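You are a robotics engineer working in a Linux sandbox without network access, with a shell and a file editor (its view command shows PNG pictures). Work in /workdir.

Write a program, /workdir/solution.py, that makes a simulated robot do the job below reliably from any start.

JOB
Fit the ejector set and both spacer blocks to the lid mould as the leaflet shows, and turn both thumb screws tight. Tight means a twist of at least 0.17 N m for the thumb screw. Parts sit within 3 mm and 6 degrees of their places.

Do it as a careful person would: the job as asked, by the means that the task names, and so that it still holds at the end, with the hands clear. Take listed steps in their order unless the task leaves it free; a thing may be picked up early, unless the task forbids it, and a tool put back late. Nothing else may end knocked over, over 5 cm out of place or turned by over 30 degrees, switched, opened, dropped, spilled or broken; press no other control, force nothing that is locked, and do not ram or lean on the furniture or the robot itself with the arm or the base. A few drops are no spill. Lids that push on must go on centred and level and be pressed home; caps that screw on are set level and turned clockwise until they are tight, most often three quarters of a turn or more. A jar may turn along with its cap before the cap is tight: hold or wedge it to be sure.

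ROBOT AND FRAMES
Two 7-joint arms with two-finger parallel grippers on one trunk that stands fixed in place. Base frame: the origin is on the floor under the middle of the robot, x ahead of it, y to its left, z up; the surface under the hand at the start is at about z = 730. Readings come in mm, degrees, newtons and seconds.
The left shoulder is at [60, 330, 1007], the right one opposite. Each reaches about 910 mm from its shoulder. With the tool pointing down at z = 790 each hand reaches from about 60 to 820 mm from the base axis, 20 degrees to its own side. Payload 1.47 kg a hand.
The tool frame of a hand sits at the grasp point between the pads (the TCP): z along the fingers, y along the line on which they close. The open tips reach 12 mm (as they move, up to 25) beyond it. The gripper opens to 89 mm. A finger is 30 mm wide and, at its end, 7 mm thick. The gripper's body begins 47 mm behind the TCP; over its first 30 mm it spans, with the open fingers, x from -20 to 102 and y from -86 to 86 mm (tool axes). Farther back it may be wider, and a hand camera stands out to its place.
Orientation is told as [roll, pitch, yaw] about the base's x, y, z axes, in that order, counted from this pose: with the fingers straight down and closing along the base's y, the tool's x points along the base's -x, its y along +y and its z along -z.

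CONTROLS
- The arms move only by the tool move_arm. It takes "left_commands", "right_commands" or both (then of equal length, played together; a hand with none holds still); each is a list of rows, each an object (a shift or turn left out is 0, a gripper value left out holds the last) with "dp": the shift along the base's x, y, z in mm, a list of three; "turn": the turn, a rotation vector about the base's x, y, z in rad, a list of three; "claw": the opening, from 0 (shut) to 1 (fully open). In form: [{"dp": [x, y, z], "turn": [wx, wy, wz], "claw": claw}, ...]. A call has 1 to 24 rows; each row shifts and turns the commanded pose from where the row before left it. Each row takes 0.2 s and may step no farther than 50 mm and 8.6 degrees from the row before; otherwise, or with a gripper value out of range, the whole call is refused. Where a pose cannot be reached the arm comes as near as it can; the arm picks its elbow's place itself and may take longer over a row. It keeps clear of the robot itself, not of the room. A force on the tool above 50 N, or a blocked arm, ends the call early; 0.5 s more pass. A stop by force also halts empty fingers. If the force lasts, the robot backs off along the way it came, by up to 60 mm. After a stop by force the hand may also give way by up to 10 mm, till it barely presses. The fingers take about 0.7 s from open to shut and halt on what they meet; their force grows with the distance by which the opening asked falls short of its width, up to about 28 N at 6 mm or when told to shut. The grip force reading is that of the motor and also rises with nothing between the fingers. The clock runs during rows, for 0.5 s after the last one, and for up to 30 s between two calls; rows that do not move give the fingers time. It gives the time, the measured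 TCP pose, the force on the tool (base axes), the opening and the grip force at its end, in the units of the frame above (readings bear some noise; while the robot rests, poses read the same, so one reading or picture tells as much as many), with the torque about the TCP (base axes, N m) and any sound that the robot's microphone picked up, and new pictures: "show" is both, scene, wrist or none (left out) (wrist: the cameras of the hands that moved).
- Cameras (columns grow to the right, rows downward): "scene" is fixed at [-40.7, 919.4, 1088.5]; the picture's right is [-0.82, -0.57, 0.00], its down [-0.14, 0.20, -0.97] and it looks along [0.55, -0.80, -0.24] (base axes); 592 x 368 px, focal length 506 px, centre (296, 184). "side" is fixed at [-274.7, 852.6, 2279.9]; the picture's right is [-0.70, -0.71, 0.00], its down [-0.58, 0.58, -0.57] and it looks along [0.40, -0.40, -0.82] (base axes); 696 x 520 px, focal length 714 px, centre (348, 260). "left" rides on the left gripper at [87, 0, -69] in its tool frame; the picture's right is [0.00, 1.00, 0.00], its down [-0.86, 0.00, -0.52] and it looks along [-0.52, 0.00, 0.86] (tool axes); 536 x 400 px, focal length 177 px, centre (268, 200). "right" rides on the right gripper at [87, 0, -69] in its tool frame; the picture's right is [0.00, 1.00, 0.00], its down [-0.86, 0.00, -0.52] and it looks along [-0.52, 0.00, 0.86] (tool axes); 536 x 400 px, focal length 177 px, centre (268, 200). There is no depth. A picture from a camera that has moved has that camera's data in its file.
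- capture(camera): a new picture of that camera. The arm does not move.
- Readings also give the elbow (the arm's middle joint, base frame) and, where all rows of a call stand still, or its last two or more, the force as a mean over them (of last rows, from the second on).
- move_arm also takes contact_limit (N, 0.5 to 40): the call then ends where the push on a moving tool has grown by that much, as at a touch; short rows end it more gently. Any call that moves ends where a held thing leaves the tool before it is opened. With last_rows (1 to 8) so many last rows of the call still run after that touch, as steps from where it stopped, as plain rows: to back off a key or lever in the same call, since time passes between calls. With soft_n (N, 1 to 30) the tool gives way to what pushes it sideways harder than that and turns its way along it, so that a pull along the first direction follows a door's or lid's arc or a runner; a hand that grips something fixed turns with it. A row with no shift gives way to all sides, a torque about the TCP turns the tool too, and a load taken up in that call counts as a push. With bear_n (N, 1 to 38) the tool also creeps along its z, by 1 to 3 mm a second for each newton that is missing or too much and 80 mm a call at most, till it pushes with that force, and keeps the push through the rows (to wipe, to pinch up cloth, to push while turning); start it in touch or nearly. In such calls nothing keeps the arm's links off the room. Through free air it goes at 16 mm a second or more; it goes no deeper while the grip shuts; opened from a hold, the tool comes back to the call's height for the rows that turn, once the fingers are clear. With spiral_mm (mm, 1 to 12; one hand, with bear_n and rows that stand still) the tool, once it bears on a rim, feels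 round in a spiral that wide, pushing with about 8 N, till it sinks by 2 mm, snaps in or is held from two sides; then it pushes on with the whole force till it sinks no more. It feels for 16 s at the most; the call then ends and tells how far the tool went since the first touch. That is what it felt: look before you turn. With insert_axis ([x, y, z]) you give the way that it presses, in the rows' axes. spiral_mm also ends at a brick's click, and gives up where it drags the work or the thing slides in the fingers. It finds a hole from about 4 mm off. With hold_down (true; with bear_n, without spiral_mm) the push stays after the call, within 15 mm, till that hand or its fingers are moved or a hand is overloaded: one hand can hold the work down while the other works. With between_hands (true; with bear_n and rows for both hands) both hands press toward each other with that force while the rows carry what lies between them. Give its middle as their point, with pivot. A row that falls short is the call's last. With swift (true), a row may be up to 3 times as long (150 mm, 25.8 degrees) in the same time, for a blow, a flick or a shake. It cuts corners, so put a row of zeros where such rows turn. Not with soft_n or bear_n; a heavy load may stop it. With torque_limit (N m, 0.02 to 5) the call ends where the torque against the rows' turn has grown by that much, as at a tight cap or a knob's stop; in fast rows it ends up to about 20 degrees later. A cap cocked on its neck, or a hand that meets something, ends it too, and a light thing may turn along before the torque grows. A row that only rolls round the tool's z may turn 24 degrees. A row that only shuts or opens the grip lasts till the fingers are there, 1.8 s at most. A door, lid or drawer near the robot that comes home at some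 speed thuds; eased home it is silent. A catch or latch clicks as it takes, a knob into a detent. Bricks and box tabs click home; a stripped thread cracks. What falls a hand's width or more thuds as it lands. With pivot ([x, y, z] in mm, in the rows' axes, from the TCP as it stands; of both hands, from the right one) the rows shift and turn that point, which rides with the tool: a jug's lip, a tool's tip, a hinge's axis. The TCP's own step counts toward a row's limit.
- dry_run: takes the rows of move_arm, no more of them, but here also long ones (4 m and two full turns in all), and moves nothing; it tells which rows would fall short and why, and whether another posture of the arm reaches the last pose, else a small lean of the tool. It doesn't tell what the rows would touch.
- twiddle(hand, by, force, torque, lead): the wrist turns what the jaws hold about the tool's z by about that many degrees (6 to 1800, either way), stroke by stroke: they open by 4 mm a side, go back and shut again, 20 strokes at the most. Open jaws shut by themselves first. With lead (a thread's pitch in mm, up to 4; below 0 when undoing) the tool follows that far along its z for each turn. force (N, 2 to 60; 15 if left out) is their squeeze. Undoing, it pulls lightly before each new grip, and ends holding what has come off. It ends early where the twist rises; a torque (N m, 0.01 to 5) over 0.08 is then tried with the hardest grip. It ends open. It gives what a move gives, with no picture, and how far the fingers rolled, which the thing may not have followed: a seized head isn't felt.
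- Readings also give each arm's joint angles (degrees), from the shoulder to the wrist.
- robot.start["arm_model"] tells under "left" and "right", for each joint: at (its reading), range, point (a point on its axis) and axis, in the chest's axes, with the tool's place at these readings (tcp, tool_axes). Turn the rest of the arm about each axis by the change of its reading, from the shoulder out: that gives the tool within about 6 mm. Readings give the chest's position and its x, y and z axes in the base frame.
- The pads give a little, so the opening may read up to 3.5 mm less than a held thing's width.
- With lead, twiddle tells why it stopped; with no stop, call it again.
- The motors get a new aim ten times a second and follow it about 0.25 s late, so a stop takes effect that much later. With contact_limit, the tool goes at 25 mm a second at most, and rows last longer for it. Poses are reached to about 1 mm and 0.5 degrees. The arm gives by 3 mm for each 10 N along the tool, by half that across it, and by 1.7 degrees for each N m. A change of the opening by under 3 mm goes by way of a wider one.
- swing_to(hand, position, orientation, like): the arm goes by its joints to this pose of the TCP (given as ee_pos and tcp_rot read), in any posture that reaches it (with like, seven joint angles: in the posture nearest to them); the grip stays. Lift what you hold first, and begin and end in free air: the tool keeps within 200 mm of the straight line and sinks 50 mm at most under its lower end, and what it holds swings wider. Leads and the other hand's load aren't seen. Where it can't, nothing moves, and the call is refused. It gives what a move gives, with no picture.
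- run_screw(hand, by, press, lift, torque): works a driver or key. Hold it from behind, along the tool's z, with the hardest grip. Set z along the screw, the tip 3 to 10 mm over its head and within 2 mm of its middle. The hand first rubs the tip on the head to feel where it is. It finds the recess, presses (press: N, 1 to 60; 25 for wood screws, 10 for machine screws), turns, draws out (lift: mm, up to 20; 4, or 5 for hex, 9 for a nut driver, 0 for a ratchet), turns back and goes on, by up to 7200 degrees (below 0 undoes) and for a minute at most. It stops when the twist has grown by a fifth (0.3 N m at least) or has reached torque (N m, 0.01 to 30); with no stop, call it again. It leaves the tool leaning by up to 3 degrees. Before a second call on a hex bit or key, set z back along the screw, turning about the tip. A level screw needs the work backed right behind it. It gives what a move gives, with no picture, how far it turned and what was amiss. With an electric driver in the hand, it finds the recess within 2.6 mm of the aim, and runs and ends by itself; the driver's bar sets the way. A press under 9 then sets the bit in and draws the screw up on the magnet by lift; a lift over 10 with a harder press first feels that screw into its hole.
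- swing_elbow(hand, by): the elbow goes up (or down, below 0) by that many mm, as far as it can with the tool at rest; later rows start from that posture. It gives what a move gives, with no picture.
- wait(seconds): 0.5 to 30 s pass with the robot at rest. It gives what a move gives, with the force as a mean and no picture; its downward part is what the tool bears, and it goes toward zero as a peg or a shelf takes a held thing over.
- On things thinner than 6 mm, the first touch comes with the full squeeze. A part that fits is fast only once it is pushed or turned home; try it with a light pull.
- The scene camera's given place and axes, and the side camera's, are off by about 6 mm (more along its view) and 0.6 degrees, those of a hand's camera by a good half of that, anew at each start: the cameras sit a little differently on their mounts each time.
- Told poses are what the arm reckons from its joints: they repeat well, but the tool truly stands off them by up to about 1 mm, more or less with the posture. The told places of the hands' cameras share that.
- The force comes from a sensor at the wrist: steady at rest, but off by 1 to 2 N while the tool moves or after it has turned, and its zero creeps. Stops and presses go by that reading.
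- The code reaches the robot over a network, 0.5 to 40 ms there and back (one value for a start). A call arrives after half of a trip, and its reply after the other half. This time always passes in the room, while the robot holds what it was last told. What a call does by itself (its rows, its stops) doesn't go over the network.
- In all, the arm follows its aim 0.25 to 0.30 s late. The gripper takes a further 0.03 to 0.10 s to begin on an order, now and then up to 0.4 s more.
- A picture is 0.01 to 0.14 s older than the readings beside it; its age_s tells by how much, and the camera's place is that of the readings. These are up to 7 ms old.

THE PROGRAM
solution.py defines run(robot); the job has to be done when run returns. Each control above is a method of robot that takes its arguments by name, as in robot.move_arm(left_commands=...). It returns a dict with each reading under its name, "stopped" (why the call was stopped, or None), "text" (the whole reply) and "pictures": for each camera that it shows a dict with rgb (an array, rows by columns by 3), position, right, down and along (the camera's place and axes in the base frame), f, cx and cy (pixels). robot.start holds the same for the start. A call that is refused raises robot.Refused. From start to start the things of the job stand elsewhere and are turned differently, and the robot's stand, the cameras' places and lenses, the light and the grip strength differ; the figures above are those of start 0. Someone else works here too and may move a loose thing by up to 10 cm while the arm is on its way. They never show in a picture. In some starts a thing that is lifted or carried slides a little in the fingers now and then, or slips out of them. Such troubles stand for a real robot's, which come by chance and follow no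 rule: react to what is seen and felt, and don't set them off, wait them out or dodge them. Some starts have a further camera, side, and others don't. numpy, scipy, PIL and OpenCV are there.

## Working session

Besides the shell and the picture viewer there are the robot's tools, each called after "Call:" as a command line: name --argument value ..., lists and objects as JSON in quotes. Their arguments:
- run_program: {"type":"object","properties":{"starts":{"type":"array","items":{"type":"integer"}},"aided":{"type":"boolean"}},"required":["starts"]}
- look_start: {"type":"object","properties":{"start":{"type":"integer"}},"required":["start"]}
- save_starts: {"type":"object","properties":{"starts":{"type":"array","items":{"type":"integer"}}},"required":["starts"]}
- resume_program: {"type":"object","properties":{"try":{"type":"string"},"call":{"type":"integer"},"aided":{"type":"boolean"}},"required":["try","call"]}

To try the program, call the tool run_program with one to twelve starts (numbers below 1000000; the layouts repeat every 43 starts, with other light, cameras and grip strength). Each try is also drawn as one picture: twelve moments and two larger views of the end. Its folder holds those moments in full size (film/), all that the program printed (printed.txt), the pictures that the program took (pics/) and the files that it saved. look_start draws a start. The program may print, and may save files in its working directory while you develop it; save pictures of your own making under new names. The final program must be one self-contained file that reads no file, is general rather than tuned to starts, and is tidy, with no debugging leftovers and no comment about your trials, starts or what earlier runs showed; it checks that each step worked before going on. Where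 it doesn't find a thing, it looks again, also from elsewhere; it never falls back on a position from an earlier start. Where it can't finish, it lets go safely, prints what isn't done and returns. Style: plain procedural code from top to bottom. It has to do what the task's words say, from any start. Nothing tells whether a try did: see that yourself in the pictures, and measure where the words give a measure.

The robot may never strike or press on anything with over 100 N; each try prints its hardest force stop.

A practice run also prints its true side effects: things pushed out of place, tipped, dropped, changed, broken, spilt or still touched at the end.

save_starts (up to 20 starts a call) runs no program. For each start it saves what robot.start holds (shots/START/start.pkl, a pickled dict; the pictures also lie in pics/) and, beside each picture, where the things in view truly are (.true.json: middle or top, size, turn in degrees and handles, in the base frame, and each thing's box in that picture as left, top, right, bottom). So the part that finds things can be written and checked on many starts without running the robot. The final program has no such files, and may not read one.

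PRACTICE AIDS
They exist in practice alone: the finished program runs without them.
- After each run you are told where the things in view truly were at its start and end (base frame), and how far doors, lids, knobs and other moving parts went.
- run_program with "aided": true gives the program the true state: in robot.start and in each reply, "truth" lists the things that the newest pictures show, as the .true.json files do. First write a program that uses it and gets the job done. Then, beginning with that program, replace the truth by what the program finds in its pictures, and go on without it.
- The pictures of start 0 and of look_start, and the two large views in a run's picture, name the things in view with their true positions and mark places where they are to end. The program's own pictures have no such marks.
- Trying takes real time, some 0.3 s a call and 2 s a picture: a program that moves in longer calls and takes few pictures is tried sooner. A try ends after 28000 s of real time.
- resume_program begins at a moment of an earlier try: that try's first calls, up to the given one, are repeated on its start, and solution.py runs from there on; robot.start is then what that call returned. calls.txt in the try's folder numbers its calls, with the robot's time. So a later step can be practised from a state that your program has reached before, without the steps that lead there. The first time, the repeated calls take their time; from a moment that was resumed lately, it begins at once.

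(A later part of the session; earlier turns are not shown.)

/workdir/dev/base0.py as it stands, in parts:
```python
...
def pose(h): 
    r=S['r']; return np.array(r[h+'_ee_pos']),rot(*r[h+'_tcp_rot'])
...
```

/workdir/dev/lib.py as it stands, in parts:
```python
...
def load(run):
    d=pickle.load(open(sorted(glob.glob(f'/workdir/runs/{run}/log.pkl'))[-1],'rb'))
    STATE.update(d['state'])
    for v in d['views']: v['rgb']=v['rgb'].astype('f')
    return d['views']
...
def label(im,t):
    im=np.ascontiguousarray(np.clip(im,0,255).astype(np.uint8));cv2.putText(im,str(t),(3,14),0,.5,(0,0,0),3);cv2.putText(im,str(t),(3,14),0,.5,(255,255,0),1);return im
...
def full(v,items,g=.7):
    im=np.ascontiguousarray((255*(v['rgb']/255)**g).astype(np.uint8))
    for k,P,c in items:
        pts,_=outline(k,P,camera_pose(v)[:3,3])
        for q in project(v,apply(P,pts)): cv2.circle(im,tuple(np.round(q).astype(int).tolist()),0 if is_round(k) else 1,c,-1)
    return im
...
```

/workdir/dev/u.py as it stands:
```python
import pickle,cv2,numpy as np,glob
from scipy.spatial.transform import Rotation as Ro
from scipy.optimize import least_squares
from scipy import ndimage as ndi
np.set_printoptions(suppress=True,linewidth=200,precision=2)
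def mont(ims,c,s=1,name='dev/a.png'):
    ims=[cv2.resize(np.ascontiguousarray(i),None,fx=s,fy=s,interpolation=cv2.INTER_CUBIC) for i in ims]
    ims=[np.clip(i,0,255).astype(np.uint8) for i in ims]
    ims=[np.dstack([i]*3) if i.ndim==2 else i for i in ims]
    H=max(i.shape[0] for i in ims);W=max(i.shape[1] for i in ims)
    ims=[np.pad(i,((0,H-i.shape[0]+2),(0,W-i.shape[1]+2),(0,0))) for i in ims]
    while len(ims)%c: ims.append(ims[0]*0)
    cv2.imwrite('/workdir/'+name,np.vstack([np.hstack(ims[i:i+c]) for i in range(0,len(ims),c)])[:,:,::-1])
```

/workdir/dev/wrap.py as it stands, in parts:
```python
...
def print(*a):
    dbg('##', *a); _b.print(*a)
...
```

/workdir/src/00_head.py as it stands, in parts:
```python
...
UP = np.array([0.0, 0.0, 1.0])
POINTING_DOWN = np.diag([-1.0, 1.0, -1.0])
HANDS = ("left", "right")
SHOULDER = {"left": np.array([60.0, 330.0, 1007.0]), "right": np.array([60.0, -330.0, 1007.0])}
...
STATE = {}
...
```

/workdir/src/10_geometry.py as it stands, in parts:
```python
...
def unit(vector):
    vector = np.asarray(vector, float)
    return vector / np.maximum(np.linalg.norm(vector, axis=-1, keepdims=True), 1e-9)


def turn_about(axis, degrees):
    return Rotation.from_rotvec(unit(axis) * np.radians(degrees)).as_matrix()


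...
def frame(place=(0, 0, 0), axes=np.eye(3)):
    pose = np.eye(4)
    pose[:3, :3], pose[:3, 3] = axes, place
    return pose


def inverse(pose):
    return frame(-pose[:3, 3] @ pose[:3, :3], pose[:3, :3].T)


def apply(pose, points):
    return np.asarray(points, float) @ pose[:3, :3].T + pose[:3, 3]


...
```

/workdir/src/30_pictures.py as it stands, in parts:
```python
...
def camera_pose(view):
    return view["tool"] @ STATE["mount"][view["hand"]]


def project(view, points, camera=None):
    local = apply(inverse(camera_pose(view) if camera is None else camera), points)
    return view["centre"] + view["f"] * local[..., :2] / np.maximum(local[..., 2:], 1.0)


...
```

View /workdir/dev/a.png

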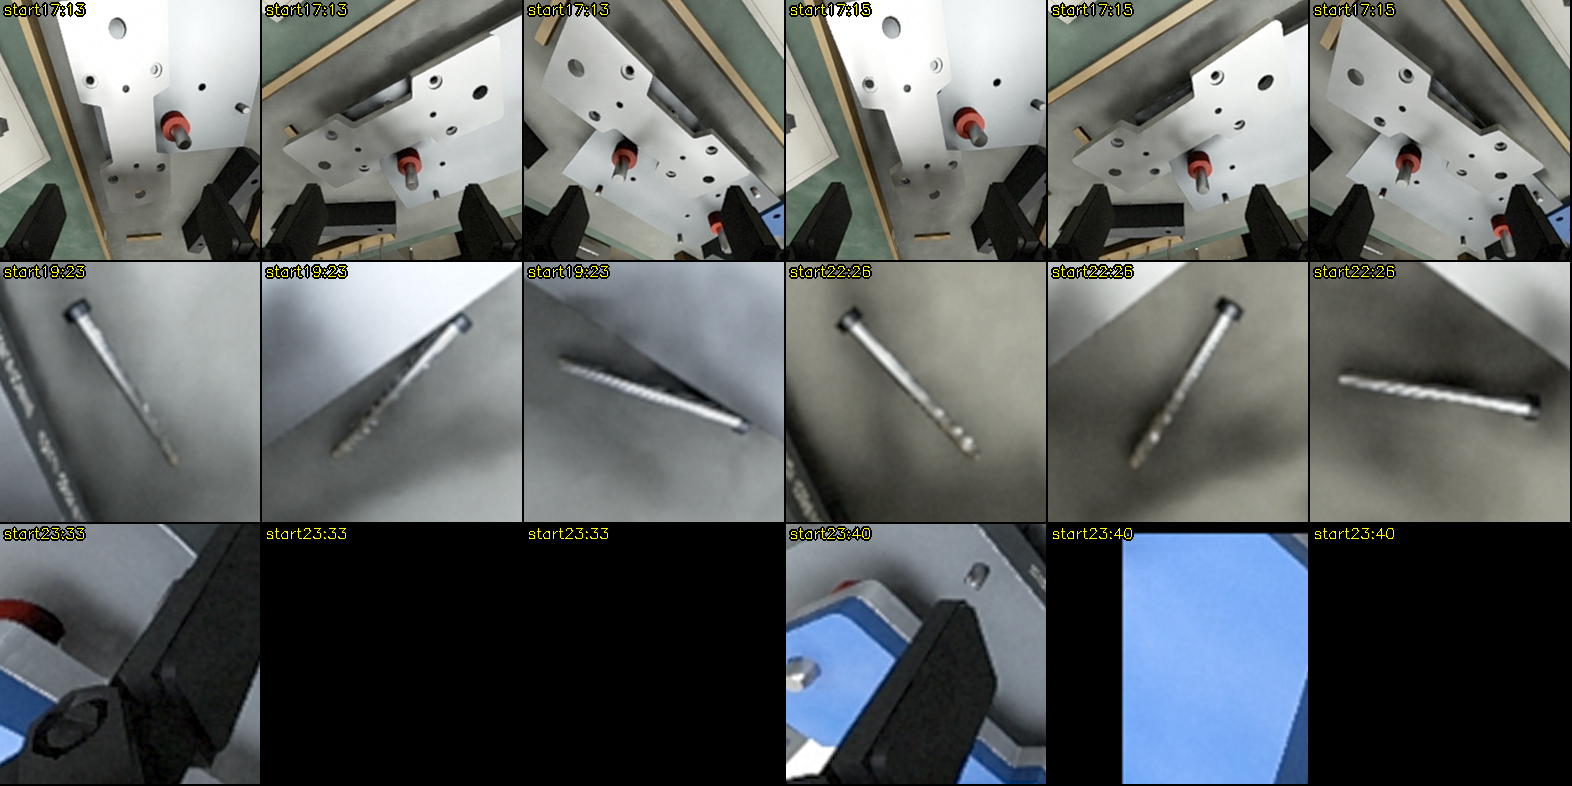

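```bash
cd /workdir && grep -l "hardest press" runs/*/log.txt; for f in $(grep -l "hardest press" runs/*/log.txt); do grep -m1 -B12 -A3 "hardest press" $f | cut -c1-330; done
```

```text
runs/012_start29/log.txt
runs/015_start23/log.txt
202 415s engage/line_up/go r [547.3, -139.3, 856.4] [-31.5, 89.6, -121.3] F [0.3, 0.2, 0.0] M [-0.01, 0.0, 0.05] w 23.1 19.3 the right forearm leant on something, up to 7 N
203 416s line_up/nudge/shift r [547.3, -139.4, 856.3] [-29.8, 89.6, -119.6] F [0.2, -0.1, -0.2] M [0.02, 0.0, 0.03] w 23.1 20.2
204 418s fit_once/engage/shift r [548.2, -139.7, 851.0] [22.6, 89.6, -67.2] F [0.0, 0.4, 0.2] M [-0.05, 0.0, -0.01] w 23.1 19.9 the right forearm leant on something, up to 13 N
engage [0.17, -0.17, 0.0] [0.5, 0.53, 0.0] depth 3.0 False
205 419s fit_once/engage/shift r [548.9, -139.8, 851.1] [56.2, 89.3, -33.6] F [-0.2, -0.2, -0.4] M [0.04, -0.01, -0.03] w 23.1 19.7 the right forearm leant on something, up to 26 N
engage [0.17, -0.17, 0.0] [0.6, 1.32, 0.0] depth 2.91 False
206 420s fit_once/engage/shift r [548.7, -139.8, 851.1] [19.4, 89.6, -70.4] F [0.0, 0.1, -0.5] M [0.05, 0.0, -0.01] w 23.1 19.5 the right forearm leant on something, up to 27 N
207 421s engage/line_up/go r [546.8, -139.3, 856.0] [-37.5, 89.1, -127.3] F [0.0, -0.1, 0.1] M [-0.02, 0.0, 0.0] w 23.1 19.8 the right forearm leant on something, up to 11 N
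208 422s line_up/nudge/shift r [546.8, -139.2, 855.9] [-38.2, 89.1, -128.1] F [-0.1, 0.0, -0.1] M [0.0, 0.0, -0.01] w 23.1 20.2
209 422s line_up/nudge/shift r [547.6, -139.6, 857.2] [-37.5, 89.1, -127.3] F [-0.1, -0.2, 0.0] M [-0.02, 0.0, -0.02] w 23.1 19.7
210 425s fit_once/engage/shift r [547.8, -139.5, 849.3] [-29.9, 89.2, -119.8] F [0.0, 0.0, 0.2] M [-0.04, -0.01, 0.0] w 23.1 19.7 the right forearm leant on something, up to 6 N
engage [0.17, -0.17, 0.0] [0.37, 0.04, 0.0] depth 4.8 False
211 426s push_home/nudge/shift r [550.0, -139.7, 851.0] [64.3, 88.8, -25.3] F [0.3, -0.2, -0.5] M [0.07, 0.01, 0.04] w 23.1 18.8 the right forearm leant on something, up to 58 N hardest press of base, trunk or arm so far: 57 N stops so far: 1 stopped in row 5 (right hand): the arm was blocked (forearm on somethi
push 32.95 [0.26, 2.68, 0.0] True
212 428s push_home/nudge/shift r [550.7, -140.1, 851.2] [77.0, 87.3, -12.5] F [-2.4, 0.0, -0.7] M [-0.06, 0.02, 0.03] w 23.1 20.0 the right forearm leant on something, up to 57 N hardest press of base, trunk or arm so far: 57 N stops so far: 2 stopped in row 5 (right hand): the arm was blocked (forearm on somethi
push 33.14 [0.67, 3.67, 0.0] True
672 1256s carry/follow/go r [450.7, 68.4, 852.5] [22.4, 49.9, -109.9] F [0.4, 0.1, -1.1] M [-0.05, -0.02, 0.03] w 24.4 28.1
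673 1258s carry/follow/go r [536.1, 129.1, 889.3] [0.4, 74.9, -135.0] F [0.7, 0.0, -0.3] M [-0.13, 0.06, 0.07] w 24.4 27.7
674 1259s carry/follow/go r [534.1, 130.6, 886.0] [-0.4, 74.5, -135.2] F [0.4, 0.5, -0.2] M [-0.16, 0.07, 0.01] w 24.4 27.6
675 1260s fit_once/check_hold/look r [534.5, 130.3, 885.6] [-0.5, 74.5, -135.3] F [0.6, 0.2, -0.4] M [-0.14, 0.05, 0.05] w 24.4 27.8
   view 133 held thumb screw ([548.0, 144.0, 869.0], -143.0, 1)
hold 0.76 0.76 0.0 [0.76] [-0.13, -0.21, 0.04] 0.56
676 1262s engage/line_up/go r [535.6, 129.4, 874.5] [0.1, 75.7, -135.2] F [0.1, 0.0, -0.8] M [0.01, -0.01, 0.01] w 24.4 28.6
677 1263s line_up/nudge/shift r [534.1, 130.0, 871.4] [0.3, 75.7, -134.9] F [-0.2, 0.3, -0.3] M [-0.06, 0.05, -0.05] w 24.4 28.2
678 1263s line_up/nudge/shift r [535.4, 129.7, 870.8] [0.3, 75.7, -134.9] F [0.2, 0.0, -0.7] M [-0.01, 0.01, 0.02] w 24.4 28.2
679 1264s line_up/nudge/shift r [534.3, 129.9, 871.6] [0.3, 75.7, -135.0] F [-0.1, 0.0, -1.0] M [0.02, -0.01, -0.01] w 24.4 27.8
680 1266s fit_once/engage/shift r [534.7, 130.5, 863.9] [0.3, 75.7, -135.0] F [-0.3, -0.5, -0.6] M [0.0, 0.0, 0.01] w 24.4 28.0
engage [0.0, 0.0, 0.0] [-0.37, -0.41, -0.0] depth 5.29 False
681 1268s push_home/nudge/shift r [540.2, 124.0, 883.5] [2.7, 76.2, -133.0] F [0.6, 0.4, -0.7] M [-0.02, 0.02, 0.02] w 24.4 27.9 right hand out of reach, approached as far as the arm can: row 2 (row  the right forearm leant on something, up to 60 N hardest press of base, trunk or arm so far: 59 N stops so far: 1 stopped in row 2
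push 25.49 [-0.54, 8.72, -0.0] True
682 1270s push_home/nudge/shift r [536.6, 127.7, 869.2] [3.1, 76.1, -132.7] F [-0.6, -2.7, 7.6] M [0.02, -0.13, -0.03] w 24.4 28.2 right hand out of reach, approached as far as the arm can: row 8 (row  hardest press of base, trunk or arm so far: 59 N stops so far: 1
push 11.16 [-0.54, 3.65, -0.0] False
```

```bash
cd /workdir && cat > dev/odd.py <<'EOF'
import pickle,glob,sys,re,collections
for f in sorted(sum([glob.glob(f'runs/{p}*/log.pkl') for p in sys.argv[1:]],[])):
    C=pickle.load(open(f,'rb'))['calls'];seen=collections.defaultdict(list)
    for i,(n,kw,r) in enumerate(C,1):
        if n=='dry_run': continue
        for l in r['text'].split('\n'):
            if l.startswith(('left_','right_','chest','time_s','left joints','right joints','fingers rolled','strokes','stops so far','hardest press')) or 'rose to the torque' in l or 'changed by as much' in l or 'left the tool' in l or not l.strip(): continue
            seen[re.sub(r'[-\d.]+','#',l)[:60]].append(i)
    for k,v in seen.items(): print(f[5:-8],k,v[:12])
EOF
python3 dev/odd.py 01 | cut -c1-170; python3 - <<'EOF'
import pickle
for r,ii in (('012_start29',(200,202,211)),('015_start23',(675,680,681,682))):
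    C=pickle.load(open(f'/workdir/runs/{r}/log.pkl','rb'))['calls']
    for i in ii:
        x=C[i-1][2];print(r,i,x['right_ee_pos'],x['right_elbow'],x['right_joint angles'],[l for l in x['text'].split('\n') if not l.startswith(('left_','right_','chest','time'))])
d=pickle.load(open('/workdir/shots/0/start.pkl','rb'));print(d['arm_model']['right'])
EOF
```

```text
012_start29 the right forearm leant on something, up to # N [199, 200, 201, 202, 204, 205, 206, 207, 210, 211, 212, 213]
012_start29 stopped in row # (right hand): the arm was blocked (forearm  [211, 212, 213]
013_start12 heard: thud, thud [356]
013_start12 left hand out of reach, approached as far as the arm can: ro [465, 468, 469, 470, 472, 473, 474, 477, 680, 681, 683, 684]
013_start13 heard: thud [206]
015_start23 right hand out of reach, approached as far as the arm can: r [681, 682]
015_start23 the right forearm leant on something, up to # N [681]
015_start23 stopped in row # (right hand): the arm was blocked (forearm  [681]
015_start25 right hand out of reach, approached as far as the arm can: r [543]
015_start39 left hand out of reach, approached as far as the arm can: ro [320]
012_start29 200 [548.4, -138.8, 850.4] [200.9, -587.8, 959.2] [-71.2, 96.4, 73.5, 118.3, -1.5, 41.5, -107.3] ["right joints allow a turn about the tool's z of: [320.0, -90.0]", 'the right forearm leant on something, up to 24 N']
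012_start29 202 [547.3, -139.3, 856.4] [200.9, -588.9, 963.0] [-71.3, 95.8, 73.9, 118.4, -0.9, 42.2, -106.1] ["right joints allow a turn about the tool's z of: [320.0, -90.0]", 'the right forearm leant on something, up to 7 N']
012_start29 211 [550.0, -139.7, 851.0] [203.1, -586.9, 959.8] [-70.8, 96.4, 73.7, 117.3, -1.6, 42.6, -107.4] ["right joints allow a turn about the tool's z of: [320.0, -90.0]", 'the right forearm leant on something, up to 58 N', 'hardest press of base, trunk or arm so far: 57 N', 'stops so far: 1', 'stopped in row 5 (right hand): the arm was blocked (forearm on something outside); the commanded pose is now the measured one']
015_start23 675 [534.5, 130.3, 885.6] [288.2, -330.0, 1198.1] [-11.1, 44.0, 57.4, 117.3, -175.4, 37.7, 140.0] ["right joints allow a turn about the tool's z of: [110.0, -310.0]"]
015_start23 680 [534.7, 130.5, 863.9] [332.1, -433.0, 943.1] [-31.0, 101.0, 81.2, 118.7, -175.9, 45.1, 78.7] ["right joints allow a turn about the tool's z of: [110.0, -250.0]"]
015_start23 681 [540.2, 124.0, 883.5] [325.0, -437.9, 927.0] [-32.7, 104.9, 84.2, 119.7, -173.8, 45.8, 71.9] ['right hand out of reach, approached as far as the arm can: row 2 (row 2: joint 5 at its end (1 is at the shoulder); short by 3.0 mm and 1.0 degrees)', "right joints allow a turn about the tool's z of: [110.0, -290.0]", 'the right forearm leant on something, up to 60 N', 'hardest press of base, trunk or arm so far: 59 N', 'stops so far: 1', 'stopped in row 2 (right hand): the arm was blocked (forearm on something outside); the commanded pose is now the measured one']
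015_start23 682 [536.6, 127.7, 869.2] [332.0, -435.0, 949.0] [-31.3, 99.9, 81.3, 119.1, -176.0, 45.6, 79.2] ['right hand out of reach, approached as far as the arm can: row 8 (row 8: joint 5 at its end (1 is at the shoulder); short by 5.0 mm and 0.0 degrees)', "right joints allow a turn about the tool's z of: [110.0, -270.0]", 'hardest press of base, trunk or arm so far: 59 N', 'stops so far: 1']
{'at': [31.61, 10.61, 10.3, 87.08, -1.91, 82.47, -138.07], 'range': [[-175.0, 175.0], [-116.0, 118.0], [-175.0, 175.0], [-3.0, 181.0], [-175.0, 175.0], [-95.0, 178.0], [-175.0, 175.0]], 'point': [[60.0, -330.0, 0.0], [60.0, -330.0, 0.0], [105.9, -301.7, 288.0], [144.3, -267.1, 278.5], [405.9, -35.1, 310.4], [405.9, -35.1, 310.4], [462.4, 15.7, 213.5]], 'axis': [[0.0, 0.0, 1.0], [-0.5242, 0.8516, 0.0], [0.1568, 0.0965, 0.9829], [-0.6654, 0.7458, 0.0329], [0.7369, 0.6632, -0.1309], [-0.669, 0.7433, -0.0001], [0.0002, 0.0, -1.0]], 'slides': [False, False, False, False, False, False, False], 'tcp': [462.4, 15.8, 63.7], 'tool_axes': [[-1.0, -0.0011, -0.0002], [-0.0011, 1.0, 0.0], [0.0002, 0.0, -1.0]]}
```

View /workdir/start0/pics/000_scene.png

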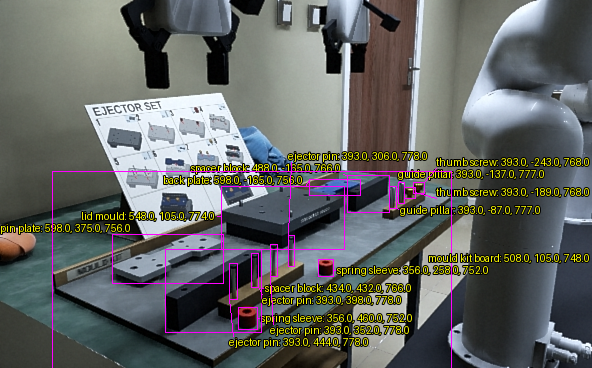

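```bash
cd /workdir && cat > dev/arm.py <<'EOF'
exec(open('/workdir/dev/lib.py').read())
AM=pickle.load(open('/workdir/shots/0/start.pkl','rb'))['arm_model']
def fk(hand,q):
    m=AM[hand];T=frame([0,0,1007]);out=[]
    for p,a,q0,q1 in zip(m['point'],m['axis'],m['at'],q):
        T=T@frame(p,turn_about(a,q1-q0))@frame(-np.array(p));out.append((apply(T,p),T[:3,:3]@a))
    return out,apply(T,m['tcp'])
def nominal(hand,pose):
    back,z=apply(pose,[0,0,-247.]),pose[:3,2];S=SHOULDER[hand]
    W=back+76*unit(np.cross(np.cross(UP,back-S),z))
    for _ in range(6):
        d=np.linalg.norm(W-S);u=(W-S)/d;a=(297.7**2-351.2**2+d*d)/2/d;n=unit(np.cross(UP,u))
        E=S+a*u+np.sqrt(max(297.7**2-a*a,0))*np.cross(u,n)
        f=turn_about(n,-12.75)@unit(W-E)
        side=unit(np.cross(f,z));side*=np.sign(side@n)
        W=back+76*np.cross(side,z)
    return E,W,np.degrees(np.arctan2(np.cross(f,z)@n,f@z)),np.degrees(np.arcsin(z@n))
if __name__=='__main__':
  for f in sorted(glob.glob('/workdir/runs/01*/log.pkl')):
    C=pickle.load(open(f,'rb'))['calls']
    for i,(n,kw,r) in enumerate(C,1):
        for h in HANDS:
            c=kw.get(h+'_commands')
            if n!='move_arm' or not c or 'claw' not in c[0] or 'dp' in c[0]: continue
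            P=frame(r[h+'_ee_pos'],Rotation.from_euler('xyz',r[h+'_tcp_rot'],degrees=True).as_matrix()@POINTING_DOWN)
            t=np.degrees(np.arccos(min(1,-P[2,2])))
            if t<40 or c[0]['claw']>.85: continue
            J,tcp=fk(h,r[h+'_joint angles']);E,W,p,s=nominal(h,P)
            print(f[14:-8],i,h[0],'tilt %d z %d pitch %d side %d | Ez %d/%d Wz %d/%d'%(t,P[2,3],p,s,E[2],J[3][0][2],W[2],J[4][0][2]),np.round(r[h+'_joint angles']).astype(int)[[2,4,5]])
EOF
python3 dev/arm.py | sort -k9,9n | awk 'NR<45 || NR%4==0'; grep -E "^   view .* thumb|INJECT thumb" runs/015_start23/log.txt | head; python3 - <<'EOF'
import pickle
V=pickle.load(open('/workdir/runs/015_start23/log.pkl','rb'))['views'];last=None
for i,v in enumerate(V[120:175],120):
    t=v['truth'];t=t['things'] if isinstance(t,dict) else t
    s=[x['centre'] for x in t if x['name']=='thumb screw']
    if s!=last and s: print(i,v['call'],s);last=s
EOF
```

```text
015_start39 628 r tilt 89 z 859 pitch -79 side -5 | Ez 1136/965 Wz 786/843 [-58  31 -83]
015_start22 789 l tilt 90 z 846 pitch -78 side 83 | Ez 1121/1253 Wz 770/920 [  22 -101   98]
015_start25 464 l tilt 90 z 841 pitch -78 side 2 | Ez 1116/1036 Wz 765/793 [-45  26 -93]
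015_start24 491 r tilt 90 z 860 pitch -74 side -13 | Ez 1134/1118 Wz 783/790 [-25  22 -95]
013_start15 430 l tilt 89 z 853 pitch -73 side -29 | Ez 1129/1258 Wz 779/930 [ -4 154  83]
013_start15 717 l tilt 89 z 855 pitch -71 side 43 | Ez 1132/1256 Wz 782/931 [  20 -144   88]
015_start39 494 l tilt 90 z 847 pitch -69 side -35 | Ez 1119/1246 Wz 771/922 [  3 147  82]
012_start1 506 l tilt 89 z 861 pitch -68 side 41 | Ez 1137/1258 Wz 790/939 [  -7 -141   79]
014_start7 158 r tilt 90 z 827 pitch -67 side -34 | Ez 1097/1227 Wz 751/901 [   3 -149   84]
015_start18 529 l tilt 90 z 843 pitch -67 side 64 | Ez 1118/1245 Wz 771/918 [  -6 -116   84]
015_start25 340 l tilt 90 z 850 pitch -67 side 26 | Ez 1122/1245 Wz 775/926 [   0 -157   79]
013_start15 589 l tilt 90 z 853 pitch -65 side 67 | Ez 1125/1117 Wz 782/927 [112 -94  34]
015_start39 372 r tilt 90 z 849 pitch -64 side -68 | Ez 1120/1235 Wz 779/923 [ 150 -108   73]
015_start39 702 r tilt 89 z 854 pitch -63 side -72 | Ez 1128/1249 Wz 786/929 [  20 -114   93]
013_start28 377 l tilt 90 z 853 pitch -55 side 38 | Ez 1106/1224 Wz 782/925 [   4 -146   76]
013_start28 212 r tilt 90 z 829 pitch -48 side 76 | Ez 1073/1182 Wz 771/901 [34 92 66]
015_start18 290 r tilt 90 z 834 pitch -42 side -69 | Ez 1064/1189 Wz 780/901 [  21 -121   93]
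015_start23 989 l tilt 89 z 861 pitch -41 side 81 | Ez 1109/1230 Wz 809/935 [ -7 -98  83]
015_start23 683 r tilt 76 z 869 pitch -37 side 0 | Ez 1170/948 Wz 854/915 [  81 -176   46]
013_start13 166 l tilt 90 z 826 pitch -36 side -87 | Ez 1026/1162 Wz 787/894 [25 81 74]
015_start22 667 r tilt 90 z 850 pitch -31 side -86 | Ez 1055/1191 Wz 810/918 [  15 -100   96]
015_start39 202 r tilt 45 z 771 pitch -25 side 16 | Ez 1243/1192 Wz 893/910 [-123   14  -54]
013_start28 493 l tilt 90 z 856 pitch -22 side -88 | Ez 1030/1176 Wz 827/921 [20 82 79]
015_start25 650 r tilt 88 z 859 pitch -19 side 76 | Ez 1046/1123 Wz 832/930 [55 73 45]
014_start30 269 r tilt 75 z 821 pitch -13 side -58 | Ez 1127/1218 Wz 836/948 [  31 -126   74]
015_start18 648 r tilt 74 z 860 pitch 24 side 72 | Ez 1251/1247 Wz 971/988 [23 84 64]
012_start37 491 r tilt 60 z 822 pitch 103 side 42 | Ez 1250/1240 Wz 995/1007 [-33  54  92]
015_start18 899 l tilt 59 z 822 pitch 112 side -35 | Ez 1234/1227 Wz 999/1009 [-25  45  96]
015_start39 794 l tilt 60 z 844 pitch 125 side 27 | Ez 1214/1212 Wz 1019/1023 [-11 -26  97]
015_start22 164 l tilt 89 z 829 pitch 127 side -70 | Ez 1210/1185 Wz 891/904 [-37  86 117]
015_start24 236 r tilt 90 z 815 pitch 129 side 82 | Ez 1188/1187 Wz 874/887 [10 79 87]
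015_start39 805 l tilt 60 z 822 pitch 131 side -17 | Ez 1178/1165 Wz 1005/1010 [-27  32 112]
015_start39 214 r tilt 45 z 838 pitch 132 side 8 | Ez 1151/1150 Wz 1064/1065 [  8   5 107]
012_start1 229 r tilt 89 z 816 pitch 136 side 79 | Ez 1159/1154 Wz 869/885 [-15  89 103]
012_start29 214 r tilt 89 z 853 pitch 136 side 81 | Ez 1189/956 Wz 904/874 [74 -2 44]
015_start18 889 l tilt 60 z 844 pitch 136 side 10 | Ez 1183/1182 Wz 1030/1031 [ -8  -9 110]
012_start37 481 r tilt 60 z 844 pitch 139 side -4 | Ez 1174/1170 Wz 1031/1030 [-16   2 113]
015_start25 405 l tilt 89 z 852 pitch 149 side -64 | Ez 1131/1127 Wz 895/912 [17 60 96]
   view 125 hover thumb screw ([393.0, -189.0, 768.0], -90.0, 0)
## INJECT thumb screw 6
   view 132 hover thumb screw ([363.0, -58.0, 755.0], -170.0, 90)
   view 133 held thumb screw ([548.0, 144.0, 869.0], -143.0, 1)
   view 134 hover thumb screw ([602.0, 92.0, 755.0], 178.0, 90)
   view 181 hover thumb screw ([393.0, -243.0, 768.0], -90.0, 0)
## INJECT thumb screw 16
   view 234 hover thumb screw ([382.0, 17.0, 755.0], -51.0, 90)
   view 235 held thumb screw ([548.0, 145.0, 868.0], -97.0, 0)
   view 291 hover thumb screw ([549.0, 144.0, 842.0], -97.0, 0)
120 594 [[393.0, -189.0, 768.0], [393.0, -243.0, 768.0]]
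126 645 [[363.0, -58.0, 755.0], [393.0, -243.0, 768.0]]
133 675 [[548.0, 144.0, 869.0], [393.0, -243.0, 768.0]]
134 690 [[602.0, 92.0, 755.0], [393.0, -243.0, 768.0]]
```

```bash
cd /workdir && awk '/^683 /,/^691 /' runs/015_start23/log.txt | sed 's/hardest press.*far: 1//' | cut -c1-200; python3 - <<'EOF'
exec(open('/workdir/dev/lib.py').read())
V=load('015_start23');M=STATE['mould'];ims=[]
E=np.array([apply(inverse(M),camera_pose(v)[:3,3]) for v in V])
idx=[134]+[i+135 for i in np.argsort(-(E[135:,0]-75)/E[135:,2])[:2]]+[i+135 for i in np.argsort((E[135:,0]+75)/E[135:,2])[:1]]
for i in idx:
    im=full(V[i],[]);cv2.circle(im,tuple(project(V[i],np.array([602,92,755.])).astype(int).tolist()),4,(255,0,0),1);ims.append(label(im,f'{i} {E[i].round()}'))
mont(ims,2)
EOF
```

```text
683 1272s fit_once/let_go/set_opening r [536.5, 127.7, 869.3] [3.1, 76.1, -132.6] F [-0.0, -0.1, -0.1] M [0.0, -0.01, -0.01] w 33.6 0.0 
plan thumb screw 0.26 ('left', 25, 49, 0, [0.0, 0.0, 45.9], [(165, [0.0, -0.0, 0.0]), (165, [0.0, -0.0, 0.0])])
684 1273s park/rise/shift r [535.0, 129.1, 896.5] [2.7, 75.4, -132.6] F [0.1, 0.3, -0.4] M [0.03, -0.04, -0.02] w 33.6 0.2 
685 1277s take_turn/park/go r [339.3, -420.4, 999.7] [-0.2, 0.0, -180.0] F [-0.4, -0.5, -0.3] M [0.12, -0.02, -0.07] w 33.6 0.0 
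686 dry_run every row is in reach
687 dry_run every row is in reach
688 1281s travel/follow/go l [547.8, 143.8, 907.6] [-0.2, 0.0, 164.6] F [-0.3, 1.1, -0.5] M [-0.16, -0.05, 0.01] w 49.2 0.0 
689 1283s travel/follow/go l [549.0, 141.8, 898.9] [0.3, 0.1, 164.6] F [-0.4, 1.6, -0.3] M [-0.25, -0.07, 0.0] w 49.2 0.1 
690 1284s fit_once/take_hold/look l [549.0, 141.9, 899.0] [0.3, 0.2, 164.6] F [-0.4, 1.5, -0.4] M [-0.22, -0.06, 0.01] w 49.2 0.0 
   view 134 hover thumb screw ([602.0, 92.0, 755.0], 178.0, 90)
confirm thumb screw 0.28 [0.53, -1.2, 0.0] turn 0.01
## the thumb screw is not where it was; trying again
691 1287s travel/follow/go l [548.8, 163.0, 892.3] [-0.2, -0.1, 89.1] F [1.1, -0.3, 0.1] M [0.05, 0.18, 0.02] w 88.8 0.1 
```

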